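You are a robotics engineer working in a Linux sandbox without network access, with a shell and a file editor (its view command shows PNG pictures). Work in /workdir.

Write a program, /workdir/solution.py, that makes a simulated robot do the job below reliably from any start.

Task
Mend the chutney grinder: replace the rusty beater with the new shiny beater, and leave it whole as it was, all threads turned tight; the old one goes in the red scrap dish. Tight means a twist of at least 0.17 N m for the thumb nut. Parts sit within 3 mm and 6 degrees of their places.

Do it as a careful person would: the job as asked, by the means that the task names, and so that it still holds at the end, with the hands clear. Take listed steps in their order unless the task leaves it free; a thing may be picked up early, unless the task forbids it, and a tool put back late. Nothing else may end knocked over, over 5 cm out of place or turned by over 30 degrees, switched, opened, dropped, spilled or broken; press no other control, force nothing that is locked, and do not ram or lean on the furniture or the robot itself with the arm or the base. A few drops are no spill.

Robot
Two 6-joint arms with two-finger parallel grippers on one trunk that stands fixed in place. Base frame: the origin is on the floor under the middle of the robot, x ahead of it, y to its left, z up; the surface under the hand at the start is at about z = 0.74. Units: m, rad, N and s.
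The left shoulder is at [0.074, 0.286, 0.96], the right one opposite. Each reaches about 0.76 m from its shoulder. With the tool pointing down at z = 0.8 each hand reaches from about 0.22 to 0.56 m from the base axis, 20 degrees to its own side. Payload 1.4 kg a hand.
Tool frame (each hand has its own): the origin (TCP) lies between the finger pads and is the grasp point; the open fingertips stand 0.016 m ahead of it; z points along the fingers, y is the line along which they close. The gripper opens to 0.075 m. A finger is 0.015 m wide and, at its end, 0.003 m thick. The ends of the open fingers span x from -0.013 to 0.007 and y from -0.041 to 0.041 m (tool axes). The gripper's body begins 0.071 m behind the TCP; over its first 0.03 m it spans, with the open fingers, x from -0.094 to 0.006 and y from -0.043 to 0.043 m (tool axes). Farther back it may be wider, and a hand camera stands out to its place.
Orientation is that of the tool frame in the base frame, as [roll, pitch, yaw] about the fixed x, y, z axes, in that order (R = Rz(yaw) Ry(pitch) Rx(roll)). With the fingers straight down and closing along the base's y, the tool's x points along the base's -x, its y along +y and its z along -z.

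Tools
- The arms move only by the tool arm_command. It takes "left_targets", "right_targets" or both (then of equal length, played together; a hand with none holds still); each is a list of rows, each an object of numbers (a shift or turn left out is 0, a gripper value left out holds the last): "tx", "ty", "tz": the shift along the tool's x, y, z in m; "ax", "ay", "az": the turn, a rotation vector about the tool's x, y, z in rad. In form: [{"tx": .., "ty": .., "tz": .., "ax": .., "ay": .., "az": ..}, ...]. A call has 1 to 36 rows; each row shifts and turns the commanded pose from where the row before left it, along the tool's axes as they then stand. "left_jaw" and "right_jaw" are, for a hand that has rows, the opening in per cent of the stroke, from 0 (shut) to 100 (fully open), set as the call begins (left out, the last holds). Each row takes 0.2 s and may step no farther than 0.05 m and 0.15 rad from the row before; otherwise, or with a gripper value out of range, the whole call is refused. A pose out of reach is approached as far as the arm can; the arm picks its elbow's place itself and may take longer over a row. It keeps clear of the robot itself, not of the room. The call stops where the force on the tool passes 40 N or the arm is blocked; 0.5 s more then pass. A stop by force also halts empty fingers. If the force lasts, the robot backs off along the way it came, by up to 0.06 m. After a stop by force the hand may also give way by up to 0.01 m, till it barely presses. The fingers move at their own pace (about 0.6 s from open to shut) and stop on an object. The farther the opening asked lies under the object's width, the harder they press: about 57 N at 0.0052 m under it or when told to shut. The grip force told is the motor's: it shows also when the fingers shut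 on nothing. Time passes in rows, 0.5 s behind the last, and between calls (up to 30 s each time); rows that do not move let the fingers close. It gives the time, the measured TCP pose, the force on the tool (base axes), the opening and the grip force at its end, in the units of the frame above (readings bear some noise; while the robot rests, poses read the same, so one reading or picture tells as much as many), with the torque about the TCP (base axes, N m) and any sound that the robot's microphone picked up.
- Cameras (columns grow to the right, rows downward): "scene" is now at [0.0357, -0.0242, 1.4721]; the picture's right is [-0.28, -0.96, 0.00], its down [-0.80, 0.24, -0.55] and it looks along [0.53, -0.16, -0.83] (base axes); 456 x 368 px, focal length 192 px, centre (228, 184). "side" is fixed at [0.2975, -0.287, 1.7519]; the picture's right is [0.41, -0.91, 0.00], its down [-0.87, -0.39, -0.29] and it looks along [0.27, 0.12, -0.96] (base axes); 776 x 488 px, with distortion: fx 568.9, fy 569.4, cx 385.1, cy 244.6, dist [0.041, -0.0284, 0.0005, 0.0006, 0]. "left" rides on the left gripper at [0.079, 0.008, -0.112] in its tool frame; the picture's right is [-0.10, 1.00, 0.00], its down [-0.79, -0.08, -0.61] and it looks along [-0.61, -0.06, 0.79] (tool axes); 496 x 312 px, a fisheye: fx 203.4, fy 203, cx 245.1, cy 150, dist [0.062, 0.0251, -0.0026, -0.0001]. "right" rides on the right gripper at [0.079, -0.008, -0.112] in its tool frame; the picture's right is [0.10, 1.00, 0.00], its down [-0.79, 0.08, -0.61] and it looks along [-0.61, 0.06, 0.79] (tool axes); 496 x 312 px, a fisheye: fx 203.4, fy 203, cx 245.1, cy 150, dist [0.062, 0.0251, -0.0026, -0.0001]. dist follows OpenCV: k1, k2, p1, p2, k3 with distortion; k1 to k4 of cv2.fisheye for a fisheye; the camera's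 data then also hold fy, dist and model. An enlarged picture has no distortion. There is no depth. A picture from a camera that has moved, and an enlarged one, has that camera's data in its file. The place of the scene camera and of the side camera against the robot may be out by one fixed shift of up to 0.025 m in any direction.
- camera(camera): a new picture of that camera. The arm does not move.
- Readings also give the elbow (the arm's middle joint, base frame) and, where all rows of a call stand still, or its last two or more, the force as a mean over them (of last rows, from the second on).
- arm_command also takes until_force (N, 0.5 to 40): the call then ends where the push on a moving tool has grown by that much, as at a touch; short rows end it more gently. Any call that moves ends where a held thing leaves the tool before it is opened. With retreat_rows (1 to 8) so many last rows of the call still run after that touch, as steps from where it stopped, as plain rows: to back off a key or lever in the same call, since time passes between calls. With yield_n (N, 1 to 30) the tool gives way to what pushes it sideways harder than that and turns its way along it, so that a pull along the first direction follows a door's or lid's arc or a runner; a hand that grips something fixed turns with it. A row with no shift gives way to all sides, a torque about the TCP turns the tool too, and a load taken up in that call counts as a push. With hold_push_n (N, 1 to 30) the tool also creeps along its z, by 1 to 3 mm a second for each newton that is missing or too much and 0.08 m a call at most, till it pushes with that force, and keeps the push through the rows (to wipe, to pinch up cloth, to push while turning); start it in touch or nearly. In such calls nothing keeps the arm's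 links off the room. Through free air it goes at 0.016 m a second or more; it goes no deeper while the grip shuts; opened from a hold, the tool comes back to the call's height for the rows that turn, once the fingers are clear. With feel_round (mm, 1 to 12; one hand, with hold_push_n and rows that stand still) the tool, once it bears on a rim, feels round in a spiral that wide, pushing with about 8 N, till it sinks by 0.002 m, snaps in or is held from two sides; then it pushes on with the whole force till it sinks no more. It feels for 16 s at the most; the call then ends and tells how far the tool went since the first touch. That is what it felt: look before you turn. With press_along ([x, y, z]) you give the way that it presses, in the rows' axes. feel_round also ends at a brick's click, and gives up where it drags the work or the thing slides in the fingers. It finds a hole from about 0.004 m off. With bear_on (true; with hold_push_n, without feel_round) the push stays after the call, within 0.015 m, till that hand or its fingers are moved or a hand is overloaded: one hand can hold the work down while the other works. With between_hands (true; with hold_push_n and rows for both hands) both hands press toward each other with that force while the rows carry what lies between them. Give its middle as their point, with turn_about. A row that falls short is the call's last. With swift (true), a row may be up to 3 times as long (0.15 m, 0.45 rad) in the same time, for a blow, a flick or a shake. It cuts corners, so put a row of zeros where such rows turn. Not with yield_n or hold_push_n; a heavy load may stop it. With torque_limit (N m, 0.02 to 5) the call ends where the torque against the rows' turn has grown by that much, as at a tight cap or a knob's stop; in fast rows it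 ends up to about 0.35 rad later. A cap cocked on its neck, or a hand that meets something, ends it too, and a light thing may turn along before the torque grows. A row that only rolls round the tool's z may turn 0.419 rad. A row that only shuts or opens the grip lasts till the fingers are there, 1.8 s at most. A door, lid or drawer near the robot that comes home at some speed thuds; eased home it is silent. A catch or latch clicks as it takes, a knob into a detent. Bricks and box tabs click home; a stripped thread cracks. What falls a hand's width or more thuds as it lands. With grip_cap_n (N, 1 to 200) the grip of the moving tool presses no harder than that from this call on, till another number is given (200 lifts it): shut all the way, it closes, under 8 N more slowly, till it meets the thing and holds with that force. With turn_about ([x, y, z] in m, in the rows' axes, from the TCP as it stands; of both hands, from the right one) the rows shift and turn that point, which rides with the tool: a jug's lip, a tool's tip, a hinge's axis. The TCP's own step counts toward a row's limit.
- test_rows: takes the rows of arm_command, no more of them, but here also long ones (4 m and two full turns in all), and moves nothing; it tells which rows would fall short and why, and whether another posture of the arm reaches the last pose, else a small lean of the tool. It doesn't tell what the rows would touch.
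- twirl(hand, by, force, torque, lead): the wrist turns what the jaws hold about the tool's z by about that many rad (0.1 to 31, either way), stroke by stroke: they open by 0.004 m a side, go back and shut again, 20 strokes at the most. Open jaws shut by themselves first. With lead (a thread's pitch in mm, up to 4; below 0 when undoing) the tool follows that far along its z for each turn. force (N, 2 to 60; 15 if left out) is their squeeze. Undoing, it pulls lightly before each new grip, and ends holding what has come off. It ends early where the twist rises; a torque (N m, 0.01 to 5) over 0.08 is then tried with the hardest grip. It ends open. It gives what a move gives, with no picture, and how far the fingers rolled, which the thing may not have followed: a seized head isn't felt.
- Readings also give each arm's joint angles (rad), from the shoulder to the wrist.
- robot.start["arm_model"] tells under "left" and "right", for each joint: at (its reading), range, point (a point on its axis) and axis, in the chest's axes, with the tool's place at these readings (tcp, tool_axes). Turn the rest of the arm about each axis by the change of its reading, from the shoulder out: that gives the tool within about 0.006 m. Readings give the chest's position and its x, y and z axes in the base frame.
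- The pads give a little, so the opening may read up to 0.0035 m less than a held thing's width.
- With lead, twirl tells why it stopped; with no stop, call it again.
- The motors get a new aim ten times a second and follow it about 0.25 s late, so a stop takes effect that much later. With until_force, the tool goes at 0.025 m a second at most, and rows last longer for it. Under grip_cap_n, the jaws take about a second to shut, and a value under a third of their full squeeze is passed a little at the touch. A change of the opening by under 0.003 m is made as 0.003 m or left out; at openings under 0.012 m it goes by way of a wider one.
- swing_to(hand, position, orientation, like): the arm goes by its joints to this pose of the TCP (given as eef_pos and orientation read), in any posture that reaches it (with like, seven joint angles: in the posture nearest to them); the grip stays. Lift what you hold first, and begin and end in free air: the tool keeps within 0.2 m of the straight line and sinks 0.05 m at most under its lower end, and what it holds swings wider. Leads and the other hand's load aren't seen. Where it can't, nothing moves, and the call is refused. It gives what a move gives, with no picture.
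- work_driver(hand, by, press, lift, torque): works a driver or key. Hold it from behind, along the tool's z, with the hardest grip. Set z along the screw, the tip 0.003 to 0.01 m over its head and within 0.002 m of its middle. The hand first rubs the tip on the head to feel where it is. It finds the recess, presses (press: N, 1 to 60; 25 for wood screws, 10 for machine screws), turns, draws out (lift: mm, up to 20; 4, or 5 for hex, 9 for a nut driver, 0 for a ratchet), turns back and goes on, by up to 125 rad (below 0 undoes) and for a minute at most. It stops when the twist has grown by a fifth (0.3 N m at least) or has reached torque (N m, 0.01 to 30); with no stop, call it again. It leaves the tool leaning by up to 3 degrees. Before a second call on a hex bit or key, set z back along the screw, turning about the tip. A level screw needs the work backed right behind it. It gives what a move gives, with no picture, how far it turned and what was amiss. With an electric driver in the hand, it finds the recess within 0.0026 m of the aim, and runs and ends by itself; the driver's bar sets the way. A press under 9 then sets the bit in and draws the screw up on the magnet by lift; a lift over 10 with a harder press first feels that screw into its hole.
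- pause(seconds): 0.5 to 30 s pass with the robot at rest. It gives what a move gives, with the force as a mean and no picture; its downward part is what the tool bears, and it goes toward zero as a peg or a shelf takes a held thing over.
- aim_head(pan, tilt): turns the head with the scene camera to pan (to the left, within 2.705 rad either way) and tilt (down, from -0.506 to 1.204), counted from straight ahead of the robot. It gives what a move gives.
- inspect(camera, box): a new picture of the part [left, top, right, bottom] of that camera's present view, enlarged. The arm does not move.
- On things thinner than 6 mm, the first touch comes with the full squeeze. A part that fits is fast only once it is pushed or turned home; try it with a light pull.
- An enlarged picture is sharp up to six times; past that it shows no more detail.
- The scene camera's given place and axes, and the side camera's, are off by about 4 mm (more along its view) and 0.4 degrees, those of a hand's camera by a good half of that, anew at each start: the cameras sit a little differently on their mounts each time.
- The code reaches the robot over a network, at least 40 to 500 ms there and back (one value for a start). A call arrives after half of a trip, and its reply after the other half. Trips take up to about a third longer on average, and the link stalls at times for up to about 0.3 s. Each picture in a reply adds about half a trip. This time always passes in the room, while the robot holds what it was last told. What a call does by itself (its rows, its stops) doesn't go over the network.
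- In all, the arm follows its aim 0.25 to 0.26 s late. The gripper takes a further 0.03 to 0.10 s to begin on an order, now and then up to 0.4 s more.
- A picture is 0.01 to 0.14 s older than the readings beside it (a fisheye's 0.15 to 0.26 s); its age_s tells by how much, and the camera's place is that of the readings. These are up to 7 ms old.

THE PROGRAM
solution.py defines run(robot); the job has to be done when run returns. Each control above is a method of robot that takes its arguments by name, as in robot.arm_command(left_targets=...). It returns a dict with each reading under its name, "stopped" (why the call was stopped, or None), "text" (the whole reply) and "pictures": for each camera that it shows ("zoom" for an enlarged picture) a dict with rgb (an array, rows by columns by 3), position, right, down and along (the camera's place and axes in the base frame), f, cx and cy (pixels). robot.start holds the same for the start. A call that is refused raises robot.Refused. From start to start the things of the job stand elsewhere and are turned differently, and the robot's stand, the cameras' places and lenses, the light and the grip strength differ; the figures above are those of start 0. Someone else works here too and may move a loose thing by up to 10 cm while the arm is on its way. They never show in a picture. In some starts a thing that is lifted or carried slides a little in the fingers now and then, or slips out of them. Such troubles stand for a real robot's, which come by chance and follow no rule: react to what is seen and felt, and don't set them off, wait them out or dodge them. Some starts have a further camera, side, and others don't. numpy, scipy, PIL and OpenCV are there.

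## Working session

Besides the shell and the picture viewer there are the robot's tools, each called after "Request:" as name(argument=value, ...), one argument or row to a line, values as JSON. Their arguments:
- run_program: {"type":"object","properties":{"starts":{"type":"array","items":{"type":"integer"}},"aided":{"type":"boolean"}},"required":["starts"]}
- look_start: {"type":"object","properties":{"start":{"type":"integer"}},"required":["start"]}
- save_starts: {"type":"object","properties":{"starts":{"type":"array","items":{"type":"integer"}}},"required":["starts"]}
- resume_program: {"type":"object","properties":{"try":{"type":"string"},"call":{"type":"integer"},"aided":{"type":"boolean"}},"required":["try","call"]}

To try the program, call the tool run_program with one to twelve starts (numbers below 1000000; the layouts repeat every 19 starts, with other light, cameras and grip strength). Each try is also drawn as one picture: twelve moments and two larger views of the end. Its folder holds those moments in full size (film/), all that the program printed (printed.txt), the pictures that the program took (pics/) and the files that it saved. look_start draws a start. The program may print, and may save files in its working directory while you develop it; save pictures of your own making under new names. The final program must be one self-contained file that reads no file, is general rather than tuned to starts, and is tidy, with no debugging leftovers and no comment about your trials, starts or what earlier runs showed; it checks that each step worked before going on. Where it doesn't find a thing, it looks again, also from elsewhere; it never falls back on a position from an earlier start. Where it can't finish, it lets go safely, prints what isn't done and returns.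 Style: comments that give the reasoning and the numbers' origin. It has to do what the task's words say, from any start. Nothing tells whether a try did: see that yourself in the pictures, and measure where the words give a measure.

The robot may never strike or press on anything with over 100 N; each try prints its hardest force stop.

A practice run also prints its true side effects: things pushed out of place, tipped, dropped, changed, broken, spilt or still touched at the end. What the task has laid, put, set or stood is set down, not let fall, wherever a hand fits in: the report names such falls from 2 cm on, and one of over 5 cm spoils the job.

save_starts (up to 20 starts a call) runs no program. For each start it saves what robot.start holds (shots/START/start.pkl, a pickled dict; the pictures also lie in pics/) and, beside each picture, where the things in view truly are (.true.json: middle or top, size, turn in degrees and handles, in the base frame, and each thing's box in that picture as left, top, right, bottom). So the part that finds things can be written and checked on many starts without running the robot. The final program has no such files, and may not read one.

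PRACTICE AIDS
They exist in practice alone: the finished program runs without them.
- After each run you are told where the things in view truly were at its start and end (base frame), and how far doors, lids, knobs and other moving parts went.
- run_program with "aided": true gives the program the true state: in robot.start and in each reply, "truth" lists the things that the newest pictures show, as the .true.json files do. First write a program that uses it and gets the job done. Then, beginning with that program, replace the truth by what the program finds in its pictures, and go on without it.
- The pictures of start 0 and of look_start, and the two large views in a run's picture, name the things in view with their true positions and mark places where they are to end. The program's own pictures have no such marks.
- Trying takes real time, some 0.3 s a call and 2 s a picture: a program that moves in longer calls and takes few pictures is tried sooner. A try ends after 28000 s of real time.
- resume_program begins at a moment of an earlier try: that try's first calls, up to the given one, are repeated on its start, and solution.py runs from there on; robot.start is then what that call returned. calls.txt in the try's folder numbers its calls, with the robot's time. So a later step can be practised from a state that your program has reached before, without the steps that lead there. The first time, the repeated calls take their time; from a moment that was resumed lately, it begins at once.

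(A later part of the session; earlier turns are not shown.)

Request:
run_program(
  starts=[0,1,2,3,4,5,6,7,8,9,10,11],
  aided=true,
)

```text
start 0: the program ran to its end; ended at 1003 s after 464 calls; force stops 16, the hardest at 42 N; side effects: none; picture: runs/055_start0/film.png
truly, at the start (base frame, m): chutney jar middle [0.44, -0.092, 0.795], turned -46.0 degrees; shiny beater middle [0.64, -0.272, 0.749], turned -55.0 degrees; sealing collar middle [0.423, -0.076, 0.813], turned -46.0 degrees; thumb nut middle [0.423, -0.076, 0.827], turned -46.0 degrees; chutney jar lid middle [0.435, -0.088, 0.864], turned -46.0 degrees; rusty beater middle [0.423, -0.076, 0.799], turned -46.0 degrees; scrap dish top [0.666, -0.438, 0.744], turned 180.0 degrees; filter lid middle [0.373, 0.162, 0.753], turned -90.0 degrees; brass tray middle [0.448, -0.433, 0.748], turned -90.0 degrees; filter pot middle [0.473, 0.157, 0.775], turned -90.0 degrees; pressing disc middle [0.378, 0.262, 0.769], turned -90.0 degrees; pierced cup middle [0.473, 0.262, 0.773], turned -90.0 degrees
truly, at the end (base frame, m): chutney jar middle [0.418, -0.033, 0.795], turned 141.0 degrees; shiny beater middle [0.488, -0.375, 0.753], turned -101.0 degrees; sealing collar middle [0.436, -0.048, 0.813], turned 147.0 degrees; thumb nut middle [0.452, -0.078, 0.798], turned -164.0 degrees; chutney jar lid middle [0.419, -0.483, 0.764], turned -155.0 degrees; rusty beater middle [0.436, -0.048, 0.799], turned 147.0 degrees; scrap dish top [0.666, -0.438, 0.744], turned 180.0 degrees; pressing disc middle [0.378, 0.262, 0.769], turned -90.0 degrees; filter lid middle [0.373, 0.162, 0.753], turned -90.0 degrees; pierced cup middle [0.473, 0.262, 0.773], turned -90.0 degrees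; brass tray middle [0.448, -0.433, 0.748], turned -90.0 degrees; filter pot middle [0.473, 0.157, 0.775], turned -90.0 degrees; red gift box right inner wall middle [0.443, 0.468, 0.741], turned to 0.0 degrees (shut 90.0, open 0.0); red gift box right wall top middle [0.443, 0.505, 0.741], turned to 0.0 degrees (shut 90.0, open 0.0); red gift box right front ear middle [0.354, 0.555, 0.741], turned to -0.0 degrees (shut 90.0, open 0.0); red gift box right outer wall middle [0.443, 0.542, 0.741], turned to -0.0 degrees (shut 90.0, open 0.0)
truly, parts that move: red gift box right inner wall turns from 90 (shut) to 0 (open) degrees: 0 at the start, 0 to 0 on the way, 0 at the end; red gift box right front ear turns from 90 (shut) to 0 (open) degrees: -0 at the start, -0 to -0 on the way, -0 at the end; red gift box right wall top turns from 90 (shut) to 0 (open) degrees: 0 at the start, 0 to 0 on the way, 0 at the end; red gift box right outer wall turns from 90 (shut) to 0 (open) degrees: -0 at the start, -0 to -0 on the way, -0 at the end; red gift box right back ear turns from 90 (shut) to 0 (open) degrees: 0 at the start, 0 to 0 on the way, 0 at the end; red gift box front wall turns from 90 (shut) to 0 (open) degrees: 0 at the start, 0 to 0 on the way, 0 at the end
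failed at take off the thumb nut umbled(part, around) for around in places[:2] + places):
               ~~~~~~~~~~~~~~~~~~^^^^^^^^^^^^^^
  File "solution.py", line 2416, in _capped
    if self.looks > 14: raise RuntimeError('too many looks')
                        ^^^^^^^^^^^^^^^^^^^^^^^^^^^^^^^^^^^^
RuntimeError: too many looks

start 1: the program ran to its end; ended at 894 s after 427 calls; force stops 12, the hardest at 50 N; side effects: none; picture: runs/055_start1/film.png
truly, at the start (base frame, m): chutney jar middle [0.365, -0.115, 0.795], turned -127.0 degrees; shiny beater middle [0.643, -0.143, 0.749], turned 112.0 degrees; sealing collar middle [0.379, -0.097, 0.813], turned -127.0 degrees; thumb nut middle [0.379, -0.097, 0.827], turned -127.0 degrees; chutney jar lid middle [0.369, -0.11, 0.864], turned -127.0 degrees; rusty beater middle [0.379, -0.097, 0.799], turned -127.0 degrees; scrap dish top [0.798, -0.351, 0.744], turned -158.0 degrees; filter lid middle [0.373, 0.212, 0.753], turned -90.0 degrees; brass tray middle [0.448, -0.383, 0.748], turned -90.0 degrees; filter pot middle [0.473, 0.207, 0.775], turned -90.0 degrees; pressing disc middle [0.378, 0.312, 0.769], turned -90.0 degrees; pierced cup middle [0.473, 0.312, 0.773], turned -90.0 degrees
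truly, at the end (base frame, m): chutney jar middle [0.382, -0.089, 0.795], turned 129.0 degrees; shiny beater middle [0.487, -0.325, 0.753], turned 88.0 degrees; sealing collar middle [0.397, -0.107, 0.813], turned 117.0 degrees; thumb nut middle [0.388, -0.129, 0.795], turned 102.0 degrees; chutney jar lid middle [0.431, -0.426, 0.764], turned 179.0 degrees; rusty beater middle [0.397, -0.107, 0.799], turned 113.0 degrees; scrap dish top [0.798, -0.351, 0.744], turned -158.0 degrees; pressing disc middle [0.378, 0.312, 0.769], turned -90.0 degrees; filter lid middle [0.373, 0.212, 0.753], turned -90.0 degrees; pierced cup middle [0.473, 0.312, 0.773], turned -90.0 degrees; brass tray middle [0.448, -0.383, 0.748], turned -90.0 degrees; filter pot middle [0.473, 0.207, 0.775], turned -90.0 degrees; red gift box right inner wall middle [0.443, 0.518, 0.741], turned to 0.0 degrees (shut 90.0, open 0.0); red gift box right wall top middle [0.443, 0.555, 0.741], turned to 0.0 degrees (shut 90.0, open 0.0); red gift box right front ear middle [0.354, 0.605, 0.741], turned to -0.0 degrees (shut 90.0, open 0.0); red gift box right outer wall middle [0.443, 0.592, 0.741], turned to -0.0 degrees (shut 90.0, open 0.0)
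truly, parts that move: red gift box right inner wall turns from 90 (shut) to 0 (open) degrees: 0 at the start, 0 to 0 on the way, 0 at the end; red gift box right wall top turns from 90 (shut) to 0 (open) degrees: 0 at the start, 0 to 0 on the way, 0 at the end; red gift box right front ear turns from 90 (shut) to 0 (open) degrees: -0 at the start, -0 to -0 on the way, -0 at the end; red gift box right outer wall turns from 90 (shut) to 0 (open) degrees: -0 at the start, -0 to -0 on the way, -0 at the end
failed at take off the thumb nut p.part is self.bench.lid else self.recover)(slip.part)
    ~~~~~~~~~~~~~~~~~~~~~~~~~~~~~~~~~~~~~~~~~~~~~~~~~~~~~~~~~~~~~~~~~~~^^^^^^^^^^^
  File "solution.py", line 1692, in recover
    raise Failed(f"the {part.name} can't be stood up again")
<run_path>.Failed: the thumb nut can't be stood up again

start 2: the program ran to its end; ended at 967 s after 534 calls; force stops 0; side effects: none; picture: runs/055_start2/film.png
truly, at the start (base frame, m): chutney jar middle [0.485, 0.068, 0.795], turned -97.0 degrees; shiny beater middle [0.628, 0.016, 0.749], turned -153.0 degrees; thumb nut middle [0.488, 0.091, 0.827], turned -97.0 degrees; chutney jar lid middle [0.486, 0.074, 0.864], turned -97.0 degrees; rusty beater middle [0.488, 0.091, 0.799], turned -97.0 degrees; scrap dish top [0.772, -0.342, 0.744], turned -100.0 degrees; filter lid middle [0.423, 0.262, 0.753], turned -90.0 degrees; filter pot middle [0.523, 0.257, 0.775], turned -90.0 degrees; pressing disc middle [0.428, 0.362, 0.769], turned -90.0 degrees; pierced cup middle [0.523, 0.362, 0.773], turned -90.0 degrees; brass tray middle [0.498, -0.333, 0.748], turned -90.0 degrees
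truly, at the end (base frame, m): chutney jar middle [0.448, -0.072, 0.795], turned 137.0 degrees; shiny beater middle [0.465, -0.087, 0.799], turned -36.0 degrees; sealing collar middle [0.465, -0.088, 0.813], turned -151.0 degrees; thumb nut middle [0.434, -0.1, 0.798], turned -127.0 degrees; chutney jar lid middle [0.468, -0.353, 0.764], turned 154.0 degrees; rusty beater middle [0.771, -0.341, 0.753], turned 90.0 degrees; scrap dish top [0.772, -0.342, 0.744], turned -100.0 degrees; pressing disc middle [0.428, 0.362, 0.769], turned -90.0 degrees; filter lid middle [0.423, 0.262, 0.753], turned -90.0 degrees; brass tray middle [0.498, -0.333, 0.748], turned -90.0 degrees; pierced cup middle [0.523, 0.362, 0.773], turned -90.0 degrees; filter pot middle [0.523, 0.257, 0.775], turned -90.0 degrees; red gift box right inner wall middle [0.493, 0.568, 0.741], turned to 0.0 degrees (shut 90.0, open 0.0)
truly, parts that move: red gift box right inner wall turns from 90 (shut) to 0 (open) degrees: 0 at the start, 0 to 0 on the way, 0 at the end; red gift box right wall top turns from 90 (shut) to 0 (open) degrees: 0 at the start, 0 to 0 on the way, 0 at the end; red gift box right outer wall turns from 90 (shut) to 0 (open) degrees: -0 at the start, -0 to -0 on the way, -0 at the end; red gift box right front ear turns from 90 (shut) to 0 (open) degrees: -0 at the start, -0 to -0 on the way, -0 at the end
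failed at screw on the thumb nut umbled(part, around) for around in places[:2] + places):
               ~~~~~~~~~~~~~~~~~~^^^^^^^^^^^^^^
  File "solution.py", line 2416, in _capped
    if self.looks > 14: raise RuntimeError('too many looks')
                        ^^^^^^^^^^^^^^^^^^^^^^^^^^^^^^^^^^^^
RuntimeError: too many looks

start 3: the program ran to its end; ended at 1004 s after 490 calls; force stops 11, the hardest at 50 N; side effects: none; picture: runs/055_start3/film.png
truly, at the start (base frame, m): chutney jar middle [0.502, 0.072, 0.795], turned -72.0 degrees; shiny beater middle [0.59, -0.095, 0.749], turned -92.0 degrees; thumb nut middle [0.495, 0.094, 0.827], turned -72.0 degrees; chutney jar lid middle [0.5, 0.078, 0.864], turned -72.0 degrees; rusty beater middle [0.495, 0.094, 0.799], turned -72.0 degrees; scrap dish top [0.733, -0.332, 0.744], turned 17.0 degrees; pressing disc middle [0.378, 0.362, 0.769], turned -90.0 degrees; pierced cup middle [0.473, 0.362, 0.773], turned -90.0 degrees; red gift box right front ear middle [0.354, 0.655, 0.741], turned to -0.0 degrees (shut 90.0, open 0.0); red gift box right inner wall middle [0.443, 0.568, 0.741], turned to 0.0 degrees (shut 90.0, open 0.0); brass tray middle [0.448, -0.333, 0.748], turned -90.0 degrees; filter lid middle [0.373, 0.262, 0.753], turned -90.0 degrees; red gift box right wall top middle [0.443, 0.605, 0.741], turned to 0.0 degrees (shut 90.0, open 0.0); red gift box right outer wall middle [0.443, 0.642, 0.741], turned to -0.0 degrees (shut 90.0, open 0.0); filter pot middle [0.473, 0.257, 0.775], turned -90.0 degrees; red gift box front wall middle [0.353, 0.765, 0.741], turned to 0.0 degrees (shut 90.0, open 0.0)
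truly, at the end (base frame, m): chutney jar middle [0.387, -0.081, 0.795], turned 130.0 degrees; shiny beater middle [0.491, -0.277, 0.753], turned -88.0 degrees; sealing collar middle [0.38, -0.121, 0.791], turned 157.0 degrees; thumb nut middle [0.366, -0.266, 0.753], turned 174.0 degrees; chutney jar lid middle [0.418, -0.353, 0.764], turned 153.0 degrees; rusty beater middle [0.402, -0.1, 0.799], turned 92.0 degrees; scrap dish top [0.733, -0.332, 0.744], turned 17.0 degrees; pressing disc middle [0.378, 0.362, 0.769], turned -90.0 degrees; filter lid middle [0.373, 0.262, 0.753], turned -90.0 degrees; filter pot middle [0.473, 0.257, 0.775], turned -90.0 degrees; brass tray middle [0.448, -0.333, 0.748], turned -90.0 degrees; pierced cup middle [0.473, 0.362, 0.773], turned -90.0 degrees; red gift box right inner wall middle [0.443, 0.568, 0.741], turned to 0.0 degrees (shut 90.0, open 0.0); red gift box right wall top middle [0.443, 0.605, 0.741], turned to 0.0 degrees (shut 90.0, open 0.0); red gift box right front ear middle [0.354, 0.655, 0.741], turned to -0.0 degrees (shut 90.0, open 0.0)
truly, parts that move: red gift box right front ear turns from 90 (shut) to 0 (open) degrees: -0 at the start, -0 to -0 on the way, -0 at the end; red gift box right inner wall turns from 90 (shut) to 0 (open) degrees: 0 at the start, 0 to 0 on the way, 0 at the end; red gift box right wall top turns from 90 (shut) to 0 (open) degrees: 0 at the start, 0 to 0 on the way, 0 at the end; red gift box right outer wall turns from 90 (shut) to 0 (open) degrees: -0 at the start, -0 to -0 on the way, -0 at the end; red gift box front wall turns from 90 (shut) to 0 (open) degrees: 0 at the start, 0 to 0 on the way, 0 at the end
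failed at take off the collar slip.part is self.bench.lid else self.recover)(slip.part)
    ~~~~~~~~~~~~~~~~~~~~~~~~~~~~~~~~~~~~~~~~~~~~~~~~~~~~~~~~~~~~~~~~~~~^^^^^^^^^^^
  File "solution.py", line 1692, in recover
    raise Failed(f"the {part.name} can't be stood up again")
<run_path>.Failed: the collar can't be stood up again

start 4: the program ran to its end; ended at 1222 s after 618 calls; force stops 14, the hardest at 50 N; side effects: none; picture: runs/055_start4/film.png
truly, at the start (base frame, m): chutney jar middle [0.486, 0.043, 0.795], turned -110.0 degrees; shiny beater middle [0.602, -0.151, 0.749], turned 86.0 degrees; thumb nut middle [0.494, 0.064, 0.827], turned -110.0 degrees; chutney jar lid middle [0.488, 0.048, 0.864], turned -110.0 degrees; rusty beater middle [0.494, 0.064, 0.799], turned -110.0 degrees; scrap dish top [0.714, -0.282, 0.744], turned 40.0 degrees; pressing disc middle [0.328, 0.362, 0.769], turned -90.0 degrees; pierced cup middle [0.423, 0.362, 0.773], turned -90.0 degrees; red gift box right inner wall middle [0.393, 0.568, 0.741], turned to 0.0 degrees (shut 90.0, open 0.0); filter lid middle [0.323, 0.262, 0.753], turned -90.0 degrees; red gift box right wall top middle [0.393, 0.605, 0.741], turned to 0.0 degrees (shut 90.0, open 0.0); red gift box right front ear middle [0.304, 0.655, 0.741], turned to -0.0 degrees (shut 90.0, open 0.0); brass tray middle [0.398, -0.333, 0.748], turned -90.0 degrees; filter pot middle [0.423, 0.257, 0.775], turned -90.0 degrees; red gift box right outer wall middle [0.393, 0.642, 0.741], turned to -0.0 degrees (shut 90.0, open 0.0); red gift box right back ear middle [0.482, 0.655, 0.741], turned to 0.0 degrees (shut 90.0, open 0.0)
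truly, at the end (base frame, m): chutney jar middle [0.387, -0.077, 0.795], turned 130.0 degrees; shiny beater middle [0.402, -0.095, 0.799], turned 133.0 degrees; sealing collar middle [0.402, -0.095, 0.813], turned 10.0 degrees; thumb nut middle [0.369, -0.104, 0.799], turned 10.0 degrees; chutney jar lid middle [0.381, -0.372, 0.764], turned 167.0 degrees; rusty beater middle [0.717, -0.28, 0.753], turned 92.0 degrees; scrap dish top [0.714, -0.282, 0.744], turned 40.0 degrees; pressing disc middle [0.328, 0.362, 0.769], turned -90.0 degrees; filter lid middle [0.323, 0.262, 0.753], turned -90.0 degrees; pierced cup middle [0.423, 0.362, 0.773], turned -90.0 degrees; filter pot middle [0.423, 0.257, 0.775], turned -90.0 degrees; brass tray middle [0.398, -0.333, 0.748], turned -90.0 degrees; red gift box right inner wall middle [0.393, 0.568, 0.741], turned to 0.0 degrees (shut 90.0, open 0.0); red gift box right wall top middle [0.393, 0.605, 0.741], turned to 0.0 degrees (shut 90.0, open 0.0); red gift box right front ear middle [0.304, 0.655, 0.741], turned to -0.0 degrees (shut 90.0, open 0.0); napkin middle [0.632, 0.313, 0.758], its own corners [[0.551, 0.354, 0.741], [0.606, 0.26, 0.741], [0.758, 0.276, 0.741], [0.608, 0.364, 0.747]], 20% lying open
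truly, parts that move: red gift box right inner wall turns from 90 (shut) to 0 (open) degrees: 0 at the start, 0 to 0 on the way, 0 at the end; red gift box right wall top turns from 90 (shut) to 0 (open) degrees: 0 at the start, 0 to 0 on the way, 0 at the end; red gift box right front ear turns from 90 (shut) to 0 (open) degrees: -0 at the start, -0 to -0 on the way, -0 at the end; red gift box right outer wall turns from 90 (shut) to 0 (open) degrees: -0 at the start, -0 to -0 on the way, -0 at the end; red gift box right back ear turns from 90 (shut) to 0 (open) degrees: 0 at the start, 0 to 0 on the way, 0 at the end
failed at screw on the thumb nut p.part is self.bench.lid else self.recover)(slip.part)
    ~~~~~~~~~~~~~~~~~~~~~~~~~~~~~~~~~~~~~~~~~~~~~~~~~~~~~~~~~~~~~~~~~~~^^^^^^^^^^^
  File "solution.py", line 1692, in recover
    raise Failed(f"the {part.name} can't be stood up again")
<run_path>.Failed: the thumb nut can't be stood up again

start 5: the program ran to its end; ended at 832 s after 445 calls; force stops 5, the hardest at 52 N; side effects: none; picture: runs/055_start5/film.png
truly, at the start (base frame, m): chutney jar middle [0.395, -0.019, 0.795], turned -72.0 degrees; shiny beater middle [0.578, -0.137, 0.749], turned -78.0 degrees; sealing collar middle [0.388, 0.003, 0.813], turned -72.0 degrees; thumb nut middle [0.388, 0.003, 0.827], turned -72.0 degrees; chutney jar lid middle [0.393, -0.013, 0.864], turned -72.0 degrees; rusty beater middle [0.388, 0.003, 0.799], turned -72.0 degrees; scrap dish top [0.612, -0.295, 0.744], turned -92.0 degrees; brass tray middle [0.398, -0.333, 0.748], turned -90.0 degrees; filter lid middle [0.323, 0.262, 0.753], turned -90.0 degrees; filter pot middle [0.423, 0.257, 0.775], turned -90.0 degrees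; pressing disc middle [0.328, 0.362, 0.769], turned -90.0 degrees; pierced cup middle [0.423, 0.362, 0.773], turned -90.0 degrees; red scrap dish middle [0.612, -0.295, 0.751], turned -92.0 degrees
truly, at the end (base frame, m): chutney jar middle [0.381, -0.081, 0.795], turned 128.0 degrees; shiny beater middle [0.438, -0.276, 0.753], turned -88.0 degrees; sealing collar middle [0.395, -0.1, 0.813], turned -79.0 degrees; thumb nut middle [0.388, -0.13, 0.795], turned 180.0 degrees; chutney jar lid middle [0.381, -0.372, 0.764], turned 165.0 degrees; rusty beater middle [0.395, -0.1, 0.799], turned 135.0 degrees; scrap dish top [0.612, -0.295, 0.744], turned -92.0 degrees; pressing disc middle [0.328, 0.362, 0.769], turned -90.0 degrees; filter lid middle [0.323, 0.262, 0.753], turned -90.0 degrees; filter pot middle [0.423, 0.257, 0.775], turned -90.0 degrees; pierced cup middle [0.423, 0.362, 0.773], turned -90.0 degrees; brass tray middle [0.398, -0.333, 0.748], turned -90.0 degrees; red gift box right inner wall middle [0.393, 0.568, 0.741], turned to 0.0 degrees (shut 90.0, open 0.0); red gift box right wall top middle [0.393, 0.605, 0.741], turned to 0.0 degrees (shut 90.0, open 0.0); red scrap dish middle [0.612, -0.295, 0.751], turned -92.0 degrees; red gift box right front ear middle [0.304, 0.655, 0.741], turned to -0.0 degrees (shut 90.0, open 0.0)
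truly, parts that move: red gift box right inner wall turns from 90 (shut) to 0 (open) degrees: 0 at the start, 0 to 0 on the way, 0 at the end; red gift box right wall top turns from 90 (shut) to 0 (open) degrees: 0 at the start, 0 to 0 on the way, 0 at the end; red gift box right front ear turns from 90 (shut) to 0 (open) degrees: -0 at the start, -0 to -0 on the way, -0 at the end; red gift box right outer wall turns from 90 (shut) to 0 (open) degrees: -0 at the start, -0 to -0 on the way, -0 at the end
failed at take off the thumb nut p.part is self.bench.lid else self.recover)(slip.part)
    ~~~~~~~~~~~~~~~~~~~~~~~~~~~~~~~~~~~~~~~~~~~~~~~~~~~~~~~~~~~~~~~~~~~^^^^^^^^^^^
  File "solution.py", line 1692, in recover
    raise Failed(f"the {part.name} can't be stood up again")
<run_path>.Failed: the thumb nut can't be stood up again

start 6: the program ran to its end; ended at 999 s after 524 calls; force stops 0; side effects: none; picture: runs/055_start6/film.png
truly, at the start (base frame, m): chutney jar middle [0.409, -0.047, 0.795], turned -72.0 degrees; shiny beater middle [0.629, -0.151, 0.749], turned -149.0 degrees; thumb nut middle [0.402, -0.025, 0.827], turned -72.0 degrees; chutney jar lid middle [0.407, -0.041, 0.864], turned -72.0 degrees; rusty beater middle [0.402, -0.025, 0.799], turned -72.0 degrees; scrap dish top [0.712, -0.321, 0.744], turned 12.0 degrees; pressing disc middle [0.378, 0.362, 0.769], turned -90.0 degrees; pierced cup middle [0.473, 0.362, 0.773], turned -90.0 degrees; filter lid middle [0.373, 0.262, 0.753], turned -90.0 degrees; red gift box right inner wall middle [0.443, 0.568, 0.741], turned to 0.0 degrees (shut 90.0, open 0.0); filter pot middle [0.473, 0.257, 0.775], turned -90.0 degrees; red gift box right wall top middle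 [0.443, 0.605, 0.741], turned to 0.0 degrees (shut 90.0, open 0.0); red gift box right front ear middle [0.354, 0.655, 0.741], turned to -0.0 degrees (shut 90.0, open 0.0); brass tray middle [0.448, -0.333, 0.748], turned -90.0 degrees; red gift box right outer wall middle [0.443, 0.642, 0.741], turned to -0.0 degrees (shut 90.0, open 0.0); red gift box right back ear middle [0.532, 0.655, 0.741], turned to 0.0 degrees (shut 90.0, open 0.0)
truly, at the end (base frame, m): chutney jar middle [0.409, -0.05, 0.795], turned -73.0 degrees; shiny beater middle [0.403, -0.027, 0.799], turned 107.0 degrees; sealing collar middle [0.403, -0.028, 0.813], turned -75.0 degrees; thumb nut middle [0.403, -0.028, 0.827], turned -101.0 degrees; chutney jar lid middle [0.408, -0.044, 0.864], turned -73.0 degrees; rusty beater middle [0.711, -0.319, 0.753], turned 87.0 degrees; scrap dish top [0.712, -0.321, 0.744], turned 12.0 degrees; pressing disc middle [0.378, 0.362, 0.769], turned -90.0 degrees; filter lid middle [0.373, 0.262, 0.753], turned -90.0 degrees; brass tray middle [0.448, -0.333, 0.748], turned -90.0 degrees; pierced cup middle [0.473, 0.362, 0.773], turned -90.0 degrees; filter pot middle [0.473, 0.257, 0.775], turned -90.0 degrees; red gift box right inner wall middle [0.443, 0.568, 0.741], turned to 0.0 degrees (shut 90.0, open 0.0); red gift box right wall top middle [0.443, 0.605, 0.741], turned to 0.0 degrees (shut 90.0, open 0.0); red gift box right front ear middle [0.354, 0.655, 0.741], turned to -0.0 degrees (shut 90.0, open 0.0)
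truly, parts that move: red gift box right inner wall turns from 90 (shut) to 0 (open) degrees: 0 at the start, 0 to 0 on the way, 0 at the end; red gift box right wall top turns from 90 (shut) to 0 (open) degrees: 0 at the start, 0 to 0 on the way, 0 at the end; red gift box right front ear turns from 90 (shut) to 0 (open) degrees: -0 at the start, -0 to -0 on the way, -0 at the end; red gift box right outer wall turns from 90 (shut) to 0 (open) degrees: -0 at the start, -0 to -0 on the way, -0 at the end; red gift box right back ear turns from 90 (shut) to 0 (open) degrees: 0 at the start, 0 to 0 on the way, 0 at the end
done

start 7: the program ran to its end; ended at 1081 s after 508 calls; force stops 0; side effects: none; picture: runs/055_start7/film.png
truly, at the start (base frame, m): chutney jar middle [0.436, 0.049, 0.795], turned -81.0 degrees; shiny beater middle [0.624, -0.203, 0.749], turned 135.0 degrees; sealing collar middle [0.433, 0.072, 0.813], turned -81.0 degrees; thumb nut middle [0.433, 0.072, 0.827], turned -81.0 degrees; chutney jar lid middle [0.435, 0.055, 0.864], turned -81.0 degrees; rusty beater middle [0.433, 0.072, 0.799], turned -81.0 degrees; scrap dish top [0.683, -0.388, 0.744], turned -86.0 degrees; pressing disc middle [0.328, 0.362, 0.769], turned -90.0 degrees; pierced cup middle [0.423, 0.362, 0.773], turned -90.0 degrees; red gift box right inner wall middle [0.393, 0.568, 0.741], turned to 0.0 degrees (shut 90.0, open 0.0); filter lid middle [0.323, 0.262, 0.753], turned -90.0 degrees; red gift box right wall top middle [0.393, 0.605, 0.741], turned to 0.0 degrees (shut 90.0, open 0.0); red gift box right front ear middle [0.304, 0.655, 0.741], turned to -0.0 degrees (shut 90.0, open 0.0); filter pot middle [0.423, 0.257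, 0.775], turned -90.0 degrees; brass tray middle [0.398, -0.333, 0.748], turned -90.0 degrees; red gift box right outer wall middle [0.393, 0.642, 0.741], turned to -0.0 degrees (shut 90.0, open 0.0)
truly, at the end (base frame, m): chutney jar middle [0.437, 0.045, 0.795], turned -81.0 degrees; shiny beater middle [0.434, 0.069, 0.799], turned -81.0 degrees; sealing collar middle [0.434, 0.068, 0.813], turned -106.0 degrees; thumb nut middle [0.433, 0.068, 0.827], turned 4.0 degrees; chutney jar lid middle [0.436, 0.051, 0.864], turned -82.0 degrees; rusty beater middle [0.685, -0.387, 0.753], turned 83.0 degrees; scrap dish top [0.683, -0.388, 0.744], turned -86.0 degrees; pressing disc middle [0.328, 0.362, 0.769], turned -90.0 degrees; filter lid middle [0.323, 0.262, 0.753], turned -90.0 degrees; filter pot middle [0.423, 0.257, 0.775], turned -90.0 degrees; pierced cup middle [0.423, 0.362, 0.773], turned -90.0 degrees; brass tray middle [0.398, -0.333, 0.748], turned -90.0 degrees; red gift box right inner wall middle [0.393, 0.568, 0.741], turned to 0.0 degrees (shut 90.0, open 0.0); red gift box right wall top middle [0.393, 0.605, 0.741], turned to 0.0 degrees (shut 90.0, open 0.0); red gift box right front ear middle [0.304, 0.655, 0.741], turned to -0.0 degrees (shut 90.0, open 0.0); napkin middle [0.632, 0.313, 0.758], its own corners [[0.551, 0.354, 0.741], [0.606, 0.26, 0.741], [0.758, 0.276, 0.741], [0.608, 0.364, 0.747]], 20% lying open
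truly, parts that move: red gift box right inner wall turns from 90 (shut) to 0 (open) degrees: 0 at the start, 0 to 0 on the way, 0 at the end; red gift box right wall top turns from 90 (shut) to 0 (open) degrees: 0 at the start, 0 to 0 on the way, 0 at the end; red gift box right front ear turns from 90 (shut) to 0 (open) degrees: -0 at the start, -0 to -0 on the way, -0 at the end; red gift box right outer wall turns from 90 (shut) to 0 (open) degrees: -0 at the start, -0 to -0 on the way, -0 at the end
done

start 8: the program ran to its end; ended at 1011 s after 487 calls; force stops 0; side effects: none; picture: runs/055_start8/film.png
truly, at the start (base frame, m): chutney jar middle [0.377, -0.038, 0.795], turned -83.0 degrees; shiny beater middle [0.583, -0.154, 0.749], turned -32.0 degrees; sealing collar middle [0.374, -0.015, 0.813], turned -83.0 degrees; thumb nut middle [0.374, -0.015, 0.827], turned -83.0 degrees; chutney jar lid middle [0.376, -0.032, 0.864], turned -83.0 degrees; rusty beater middle [0.374, -0.015, 0.799], turned -83.0 degrees; scrap dish top [0.643, -0.34, 0.744], turned 139.0 degrees; brass tray middle [0.398, -0.333, 0.748], turned -90.0 degrees; filter lid middle [0.323, 0.262, 0.753], turned -90.0 degrees; filter pot middle [0.423, 0.257, 0.775], turned -90.0 degrees; pressing disc middle [0.328, 0.362, 0.769], turned -90.0 degrees; pierced cup middle [0.423, 0.362, 0.773], turned -90.0 degrees; red scrap dish middle [0.643, -0.34, 0.751], turned 139.0 degrees
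truly, at the end (base frame, m): chutney jar middle [0.377, -0.041, 0.795], turned -83.0 degrees; shiny beater middle [0.374, -0.018, 0.799], turned 97.0 degrees; sealing collar middle [0.374, -0.018, 0.813], turned -10.0 degrees; thumb nut middle [0.374, -0.018, 0.827], turned 69.0 degrees; chutney jar lid middle [0.376, -0.034, 0.864], turned -83.0 degrees; rusty beater middle [0.643, -0.337, 0.753], turned 86.0 degrees; scrap dish top [0.643, -0.34, 0.744], turned 139.0 degrees; pressing disc middle [0.328, 0.362, 0.769], turned -90.0 degrees; filter lid middle [0.323, 0.262, 0.753], turned -90.0 degrees; filter pot middle [0.423, 0.257, 0.775], turned -90.0 degrees; pierced cup middle [0.423, 0.362, 0.773], turned -90.0 degrees; brass tray middle [0.398, -0.333, 0.748], turned -90.0 degrees; red gift box right inner wall middle [0.393, 0.568, 0.741], turned to 0.0 degrees (shut 90.0, open 0.0); red gift box right wall top middle [0.393, 0.605, 0.741], turned to 0.0 degrees (shut 90.0, open 0.0); napkin middle [0.632, 0.313, 0.758], its own corners [[0.551, 0.354, 0.741], [0.606, 0.26, 0.741], [0.758, 0.276, 0.741], [0.608, 0.364, 0.747]], 20% lying open; red gift box right front ear middle [0.304, 0.655, 0.741], turned to -0.0 degrees (shut 90.0, open 0.0)
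truly, parts that move: red gift box right inner wall turns from 90 (shut) to 0 (open) degrees: 0 at the start, 0 to 0 on the way, 0 at the end; red gift box right wall top turns from 90 (shut) to 0 (open) degrees: 0 at the start, 0 to 0 on the way, 0 at the end; red gift box right front ear turns from 90 (shut) to 0 (open) degrees: -0 at the start, -0 to -0 on the way, -0 at the end; red gift box right outer wall turns from 90 (shut) to 0 (open) degrees: -0 at the start, -0 to -0 on the way, -0 at the end
done

start 9: the program ran to its end; ended at 985 s after 489 calls; force stops 0; side effects: none; picture: runs/055_start9/film.png
truly, at the start (base frame, m): chutney jar middle [0.411, -0.027, 0.795], turned -22.0 degrees; shiny beater middle [0.643, -0.168, 0.749], turned 109.0 degrees; thumb nut middle [0.39, -0.018, 0.827], turned -22.0 degrees; chutney jar lid middle [0.406, -0.025, 0.864], turned -22.0 degrees; rusty beater middle [0.39, -0.018, 0.799], turned -22.0 degrees; scrap dish top [0.746, -0.33, 0.744], turned -19.0 degrees; pressing disc middle [0.378, 0.362, 0.769], turned -90.0 degrees; pierced cup middle [0.473, 0.362, 0.773], turned -90.0 degrees; filter lid middle [0.373, 0.262, 0.753], turned -90.0 degrees; red gift box right inner wall middle [0.443, 0.568, 0.741], turned to 0.0 degrees (shut 90.0, open 0.0); filter pot middle [0.473, 0.257, 0.775], turned -90.0 degrees; red gift box right front ear middle [0.354, 0.655, 0.741], turned to -0.0 degrees (shut 90.0, open 0.0); red gift box right wall top middle [0.443, 0.605, 0.741], turned to 0.0 degrees (shut 90.0, open 0.0); brass tray middle [0.448, -0.333, 0.748], turned -90.0 degrees; red gift box right outer wall middle [0.443, 0.642, 0.741], turned to -0.0 degrees (shut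 90.0, open 0.0); red gift box right back ear middle [0.532, 0.655, 0.741], turned to 0.0 degrees (shut 90.0, open 0.0)
truly, at the end (base frame, m): chutney jar middle [0.398, -0.077, 0.795], turned 136.0 degrees; shiny beater middle [0.415, -0.093, 0.799], turned 132.0 degrees; sealing collar middle [0.415, -0.093, 0.813], turned 150.0 degrees; thumb nut middle [0.412, -0.114, 0.798], turned -131.0 degrees; chutney jar lid middle [0.43, -0.371, 0.764], turned -173.0 degrees; rusty beater middle [0.751, -0.329, 0.753], turned 88.0 degrees; scrap dish top [0.746, -0.33, 0.744], turned -19.0 degrees; pressing disc middle [0.378, 0.362, 0.769], turned -90.0 degrees; filter lid middle [0.373, 0.262, 0.753], turned -90.0 degrees; brass tray middle [0.448, -0.333, 0.748], turned -90.0 degrees; filter pot middle [0.473, 0.257, 0.775], turned -90.0 degrees; pierced cup middle [0.473, 0.362, 0.773], turned -90.0 degrees; red gift box right inner wall middle [0.443, 0.568, 0.741], turned to 0.0 degrees (shut 90.0, open 0.0); red gift box right wall top middle [0.443, 0.605, 0.741], turned to 0.0 degrees (shut 90.0, open 0.0); red gift box right front ear middle [0.354, 0.655, 0.741], turned to -0.0 degrees (shut 90.0, open 0.0)
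truly, parts that move: red gift box right inner wall turns from 90 (shut) to 0 (open) degrees: 0 at the start, 0 to 0 on the way, 0 at the end; red gift box right front ear turns from 90 (shut) to 0 (open) degrees: -0 at the start, -0 to -0 on the way, -0 at the end; red gift box right wall top turns from 90 (shut) to 0 (open) degrees: 0 at the start, 0 to 0 on the way, 0 at the end; red gift box right outer wall turns from 90 (shut) to 0 (open) degrees: -0 at the start, -0 to -0 on the way, -0 at the end; red gift box right back ear turns from 90 (shut) to 0 (open) degrees: 0 at the start, 0 to 0 on the way, 0 at the end
failed at screw on the thumb nut umbled(part, around) for around in places[:2] + places):
               ~~~~~~~~~~~~~~~~~~^^^^^^^^^^^^^^
  File "solution.py", line 2416, in _capped
    if self.looks > 14: raise RuntimeError('too many looks')
                        ^^^^^^^^^^^^^^^^^^^^^^^^^^^^^^^^^^^^
RuntimeError: too many looks

start 10: the program ran to its end; ended at 1054 s after 523 calls; force stops 0; side effects: none; picture: runs/055_start10/film.png
truly, at the start (base frame, m): chutney jar middle [0.413, 0.067, 0.795], turned -123.0 degrees; shiny beater middle [0.646, -0.256, 0.749], turned -96.0 degrees; sealing collar middle [0.425, 0.086, 0.813], turned -123.0 degrees; thumb nut middle [0.425, 0.086, 0.827], turned -123.0 degrees; chutney jar lid middle [0.416, 0.072, 0.864], turned -123.0 degrees; rusty beater middle [0.425, 0.086, 0.799], turned -123.0 degrees; scrap dish top [0.684, -0.372, 0.744], turned -79.0 degrees; filter lid middle [0.323, 0.262, 0.753], turned -90.0 degrees; filter pot middle [0.423, 0.257, 0.775], turned -90.0 degrees; brass tray middle [0.398, -0.333, 0.748], turned -90.0 degrees; pressing disc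 middle [0.328, 0.362, 0.769], turned -90.0 degrees; pierced cup middle [0.423, 0.362, 0.773], turned -90.0 degrees; napkin middle [0.632, 0.313, 0.758], its own corners [[0.551, 0.354, 0.741], [0.606, 0.26, 0.741], [0.758, 0.276, 0.741], [0.608, 0.364, 0.747]], 20% lying open
truly, at the end (base frame, m): chutney jar middle [0.414, 0.063, 0.795], turned -124.0 degrees; shiny beater middle [0.427, 0.082, 0.799], turned 56.0 degrees; sealing collar middle [0.427, 0.082, 0.813], turned 129.0 degrees; thumb nut middle [0.427, 0.082, 0.827], turned -45.0 degrees; chutney jar lid middle [0.417, 0.068, 0.864], turned -124.0 degrees; rusty beater middle [0.687, -0.372, 0.753], turned 84.0 degrees; scrap dish top [0.684, -0.372, 0.744], turned -79.0 degrees; pressing disc middle [0.328, 0.362, 0.769], turned -90.0 degrees; filter lid middle [0.323, 0.262, 0.753], turned -90.0 degrees; pierced cup middle [0.423, 0.362, 0.773], turned -90.0 degrees; filter pot middle [0.423, 0.257, 0.775], turned -90.0 degrees; brass tray middle [0.398, -0.333, 0.748], turned -90.0 degrees; red gift box right inner wall middle [0.393, 0.568, 0.741], turned to 0.0 degrees (shut 90.0, open 0.0); red gift box right wall top middle [0.393, 0.605, 0.741], turned to 0.0 degrees (shut 90.0, open 0.0); red gift box right front ear middle [0.304, 0.655, 0.741], turned to -0.0 degrees (shut 90.0, open 0.0); napkin middle [0.632, 0.313, 0.758], its own corners [[0.551, 0.354, 0.741], [0.606, 0.26, 0.741], [0.758, 0.276, 0.741], [0.608, 0.364, 0.747]], 20% lying open
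truly, parts that move: red gift box right inner wall turns from 90 (shut) to 0 (open) degrees: 0 at the start, 0 to 0 on the way, 0 at the end; red gift box right wall top turns from 90 (shut) to 0 (open) degrees: 0 at the start, 0 to 0 on the way, 0 at the end; red gift box right front ear turns from 90 (shut) to 0 (open) degrees: -0 at the start, -0 to -0 on the way, -0 at the end
done

start 11: the program ran to its end; ended at 1064 s after 570 calls; force stops 3, the hardest at 41 N; side effects: none; picture: runs/055_start11/film.png
truly, at the start (base frame, m): chutney jar middle [0.506, 0.057, 0.795], turned -54.0 degrees; shiny beater middle [0.732, -0.286, 0.749], turned 52.0 degrees; thumb nut middle [0.492, 0.076, 0.827], turned -54.0 degrees; chutney jar lid middle [0.502, 0.062, 0.864], turned -54.0 degrees; rusty beater middle [0.492, 0.076, 0.799], turned -54.0 degrees; scrap dish top [0.6, -0.393, 0.744], turned -96.0 degrees; filter lid middle [0.323, 0.262, 0.753], turned -90.0 degrees; filter pot middle [0.423, 0.257, 0.775], turned -90.0 degrees; brass tray middle [0.398, -0.333, 0.748], turned -90.0 degrees; pressing disc middle [0.328, 0.362, 0.769], turned -90.0 degrees; pierced cup middle [0.423, 0.362, 0.773], turned -90.0 degrees; leaflet middle [0.714, 0.01, 0.889], turned -89.0 degrees
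truly, at the end (base frame, m): chutney jar middle [0.408, -0.063, 0.795], turned 137.0 degrees; shiny beater middle [0.425, -0.079, 0.799], turned 152.0 degrees; sealing collar middle [0.425, -0.079, 0.813], turned 178.0 degrees; thumb nut middle [0.404, -0.092, 0.798], turned -118.0 degrees; chutney jar lid middle [0.365, -0.372, 0.764], turned 167.0 degrees; rusty beater middle [0.6, -0.393, 0.753], turned 86.0 degrees; scrap dish top [0.6, -0.393, 0.744], turned -96.0 degrees; pressing disc middle [0.328, 0.362, 0.769], turned -90.0 degrees; filter lid middle [0.323, 0.262, 0.753], turned -90.0 degrees; brass tray middle [0.398, -0.333, 0.748], turned -90.0 degrees; filter pot middle [0.423, 0.257, 0.775], turned -90.0 degrees; pierced cup middle [0.423, 0.362, 0.773], turned -90.0 degrees; red gift box right inner wall middle [0.393, 0.568, 0.741], turned to 0.0 degrees (shut 90.0, open 0.0); red scrap dish middle [0.6, -0.393, 0.751], turned -96.0 degrees; red gift box right wall top middle [0.393, 0.605, 0.741], turned to 0.0 degrees (shut 90.0, open 0.0); napkin middle [0.632, 0.313, 0.758], its own corners [[0.551, 0.354, 0.741], [0.606, 0.26, 0.741], [0.758, 0.276, 0.741], [0.608, 0.364, 0.747]], 20% lying open
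truly, parts that move: red gift box right inner wall turns from 90 (shut) to 0 (open) degrees: 0 at the start, 0 to 0 on the way, 0 at the end; red gift box right wall top turns from 90 (shut) to 0 (open) degrees: 0 at the start, 0 to 0 on the way, 0 at the end; red gift box right front ear turns from 90 (shut) to 0 (open) degrees: -0 at the start, -0 to -0 on the way, -0 at the end
failed at screw on the thumb nut umbled(part, around) for around in places[:2] + places):
               ~~~~~~~~~~~~~~~~~~^^^^^^^^^^^^^^
  File "solution.py", line 2416, in _capped
    if self.looks > 14: raise RuntimeError('too many looks')
                        ^^^^^^^^^^^^^^^^^^^^^^^^^^^^^^^^^^^^
RuntimeError: too many looks
```

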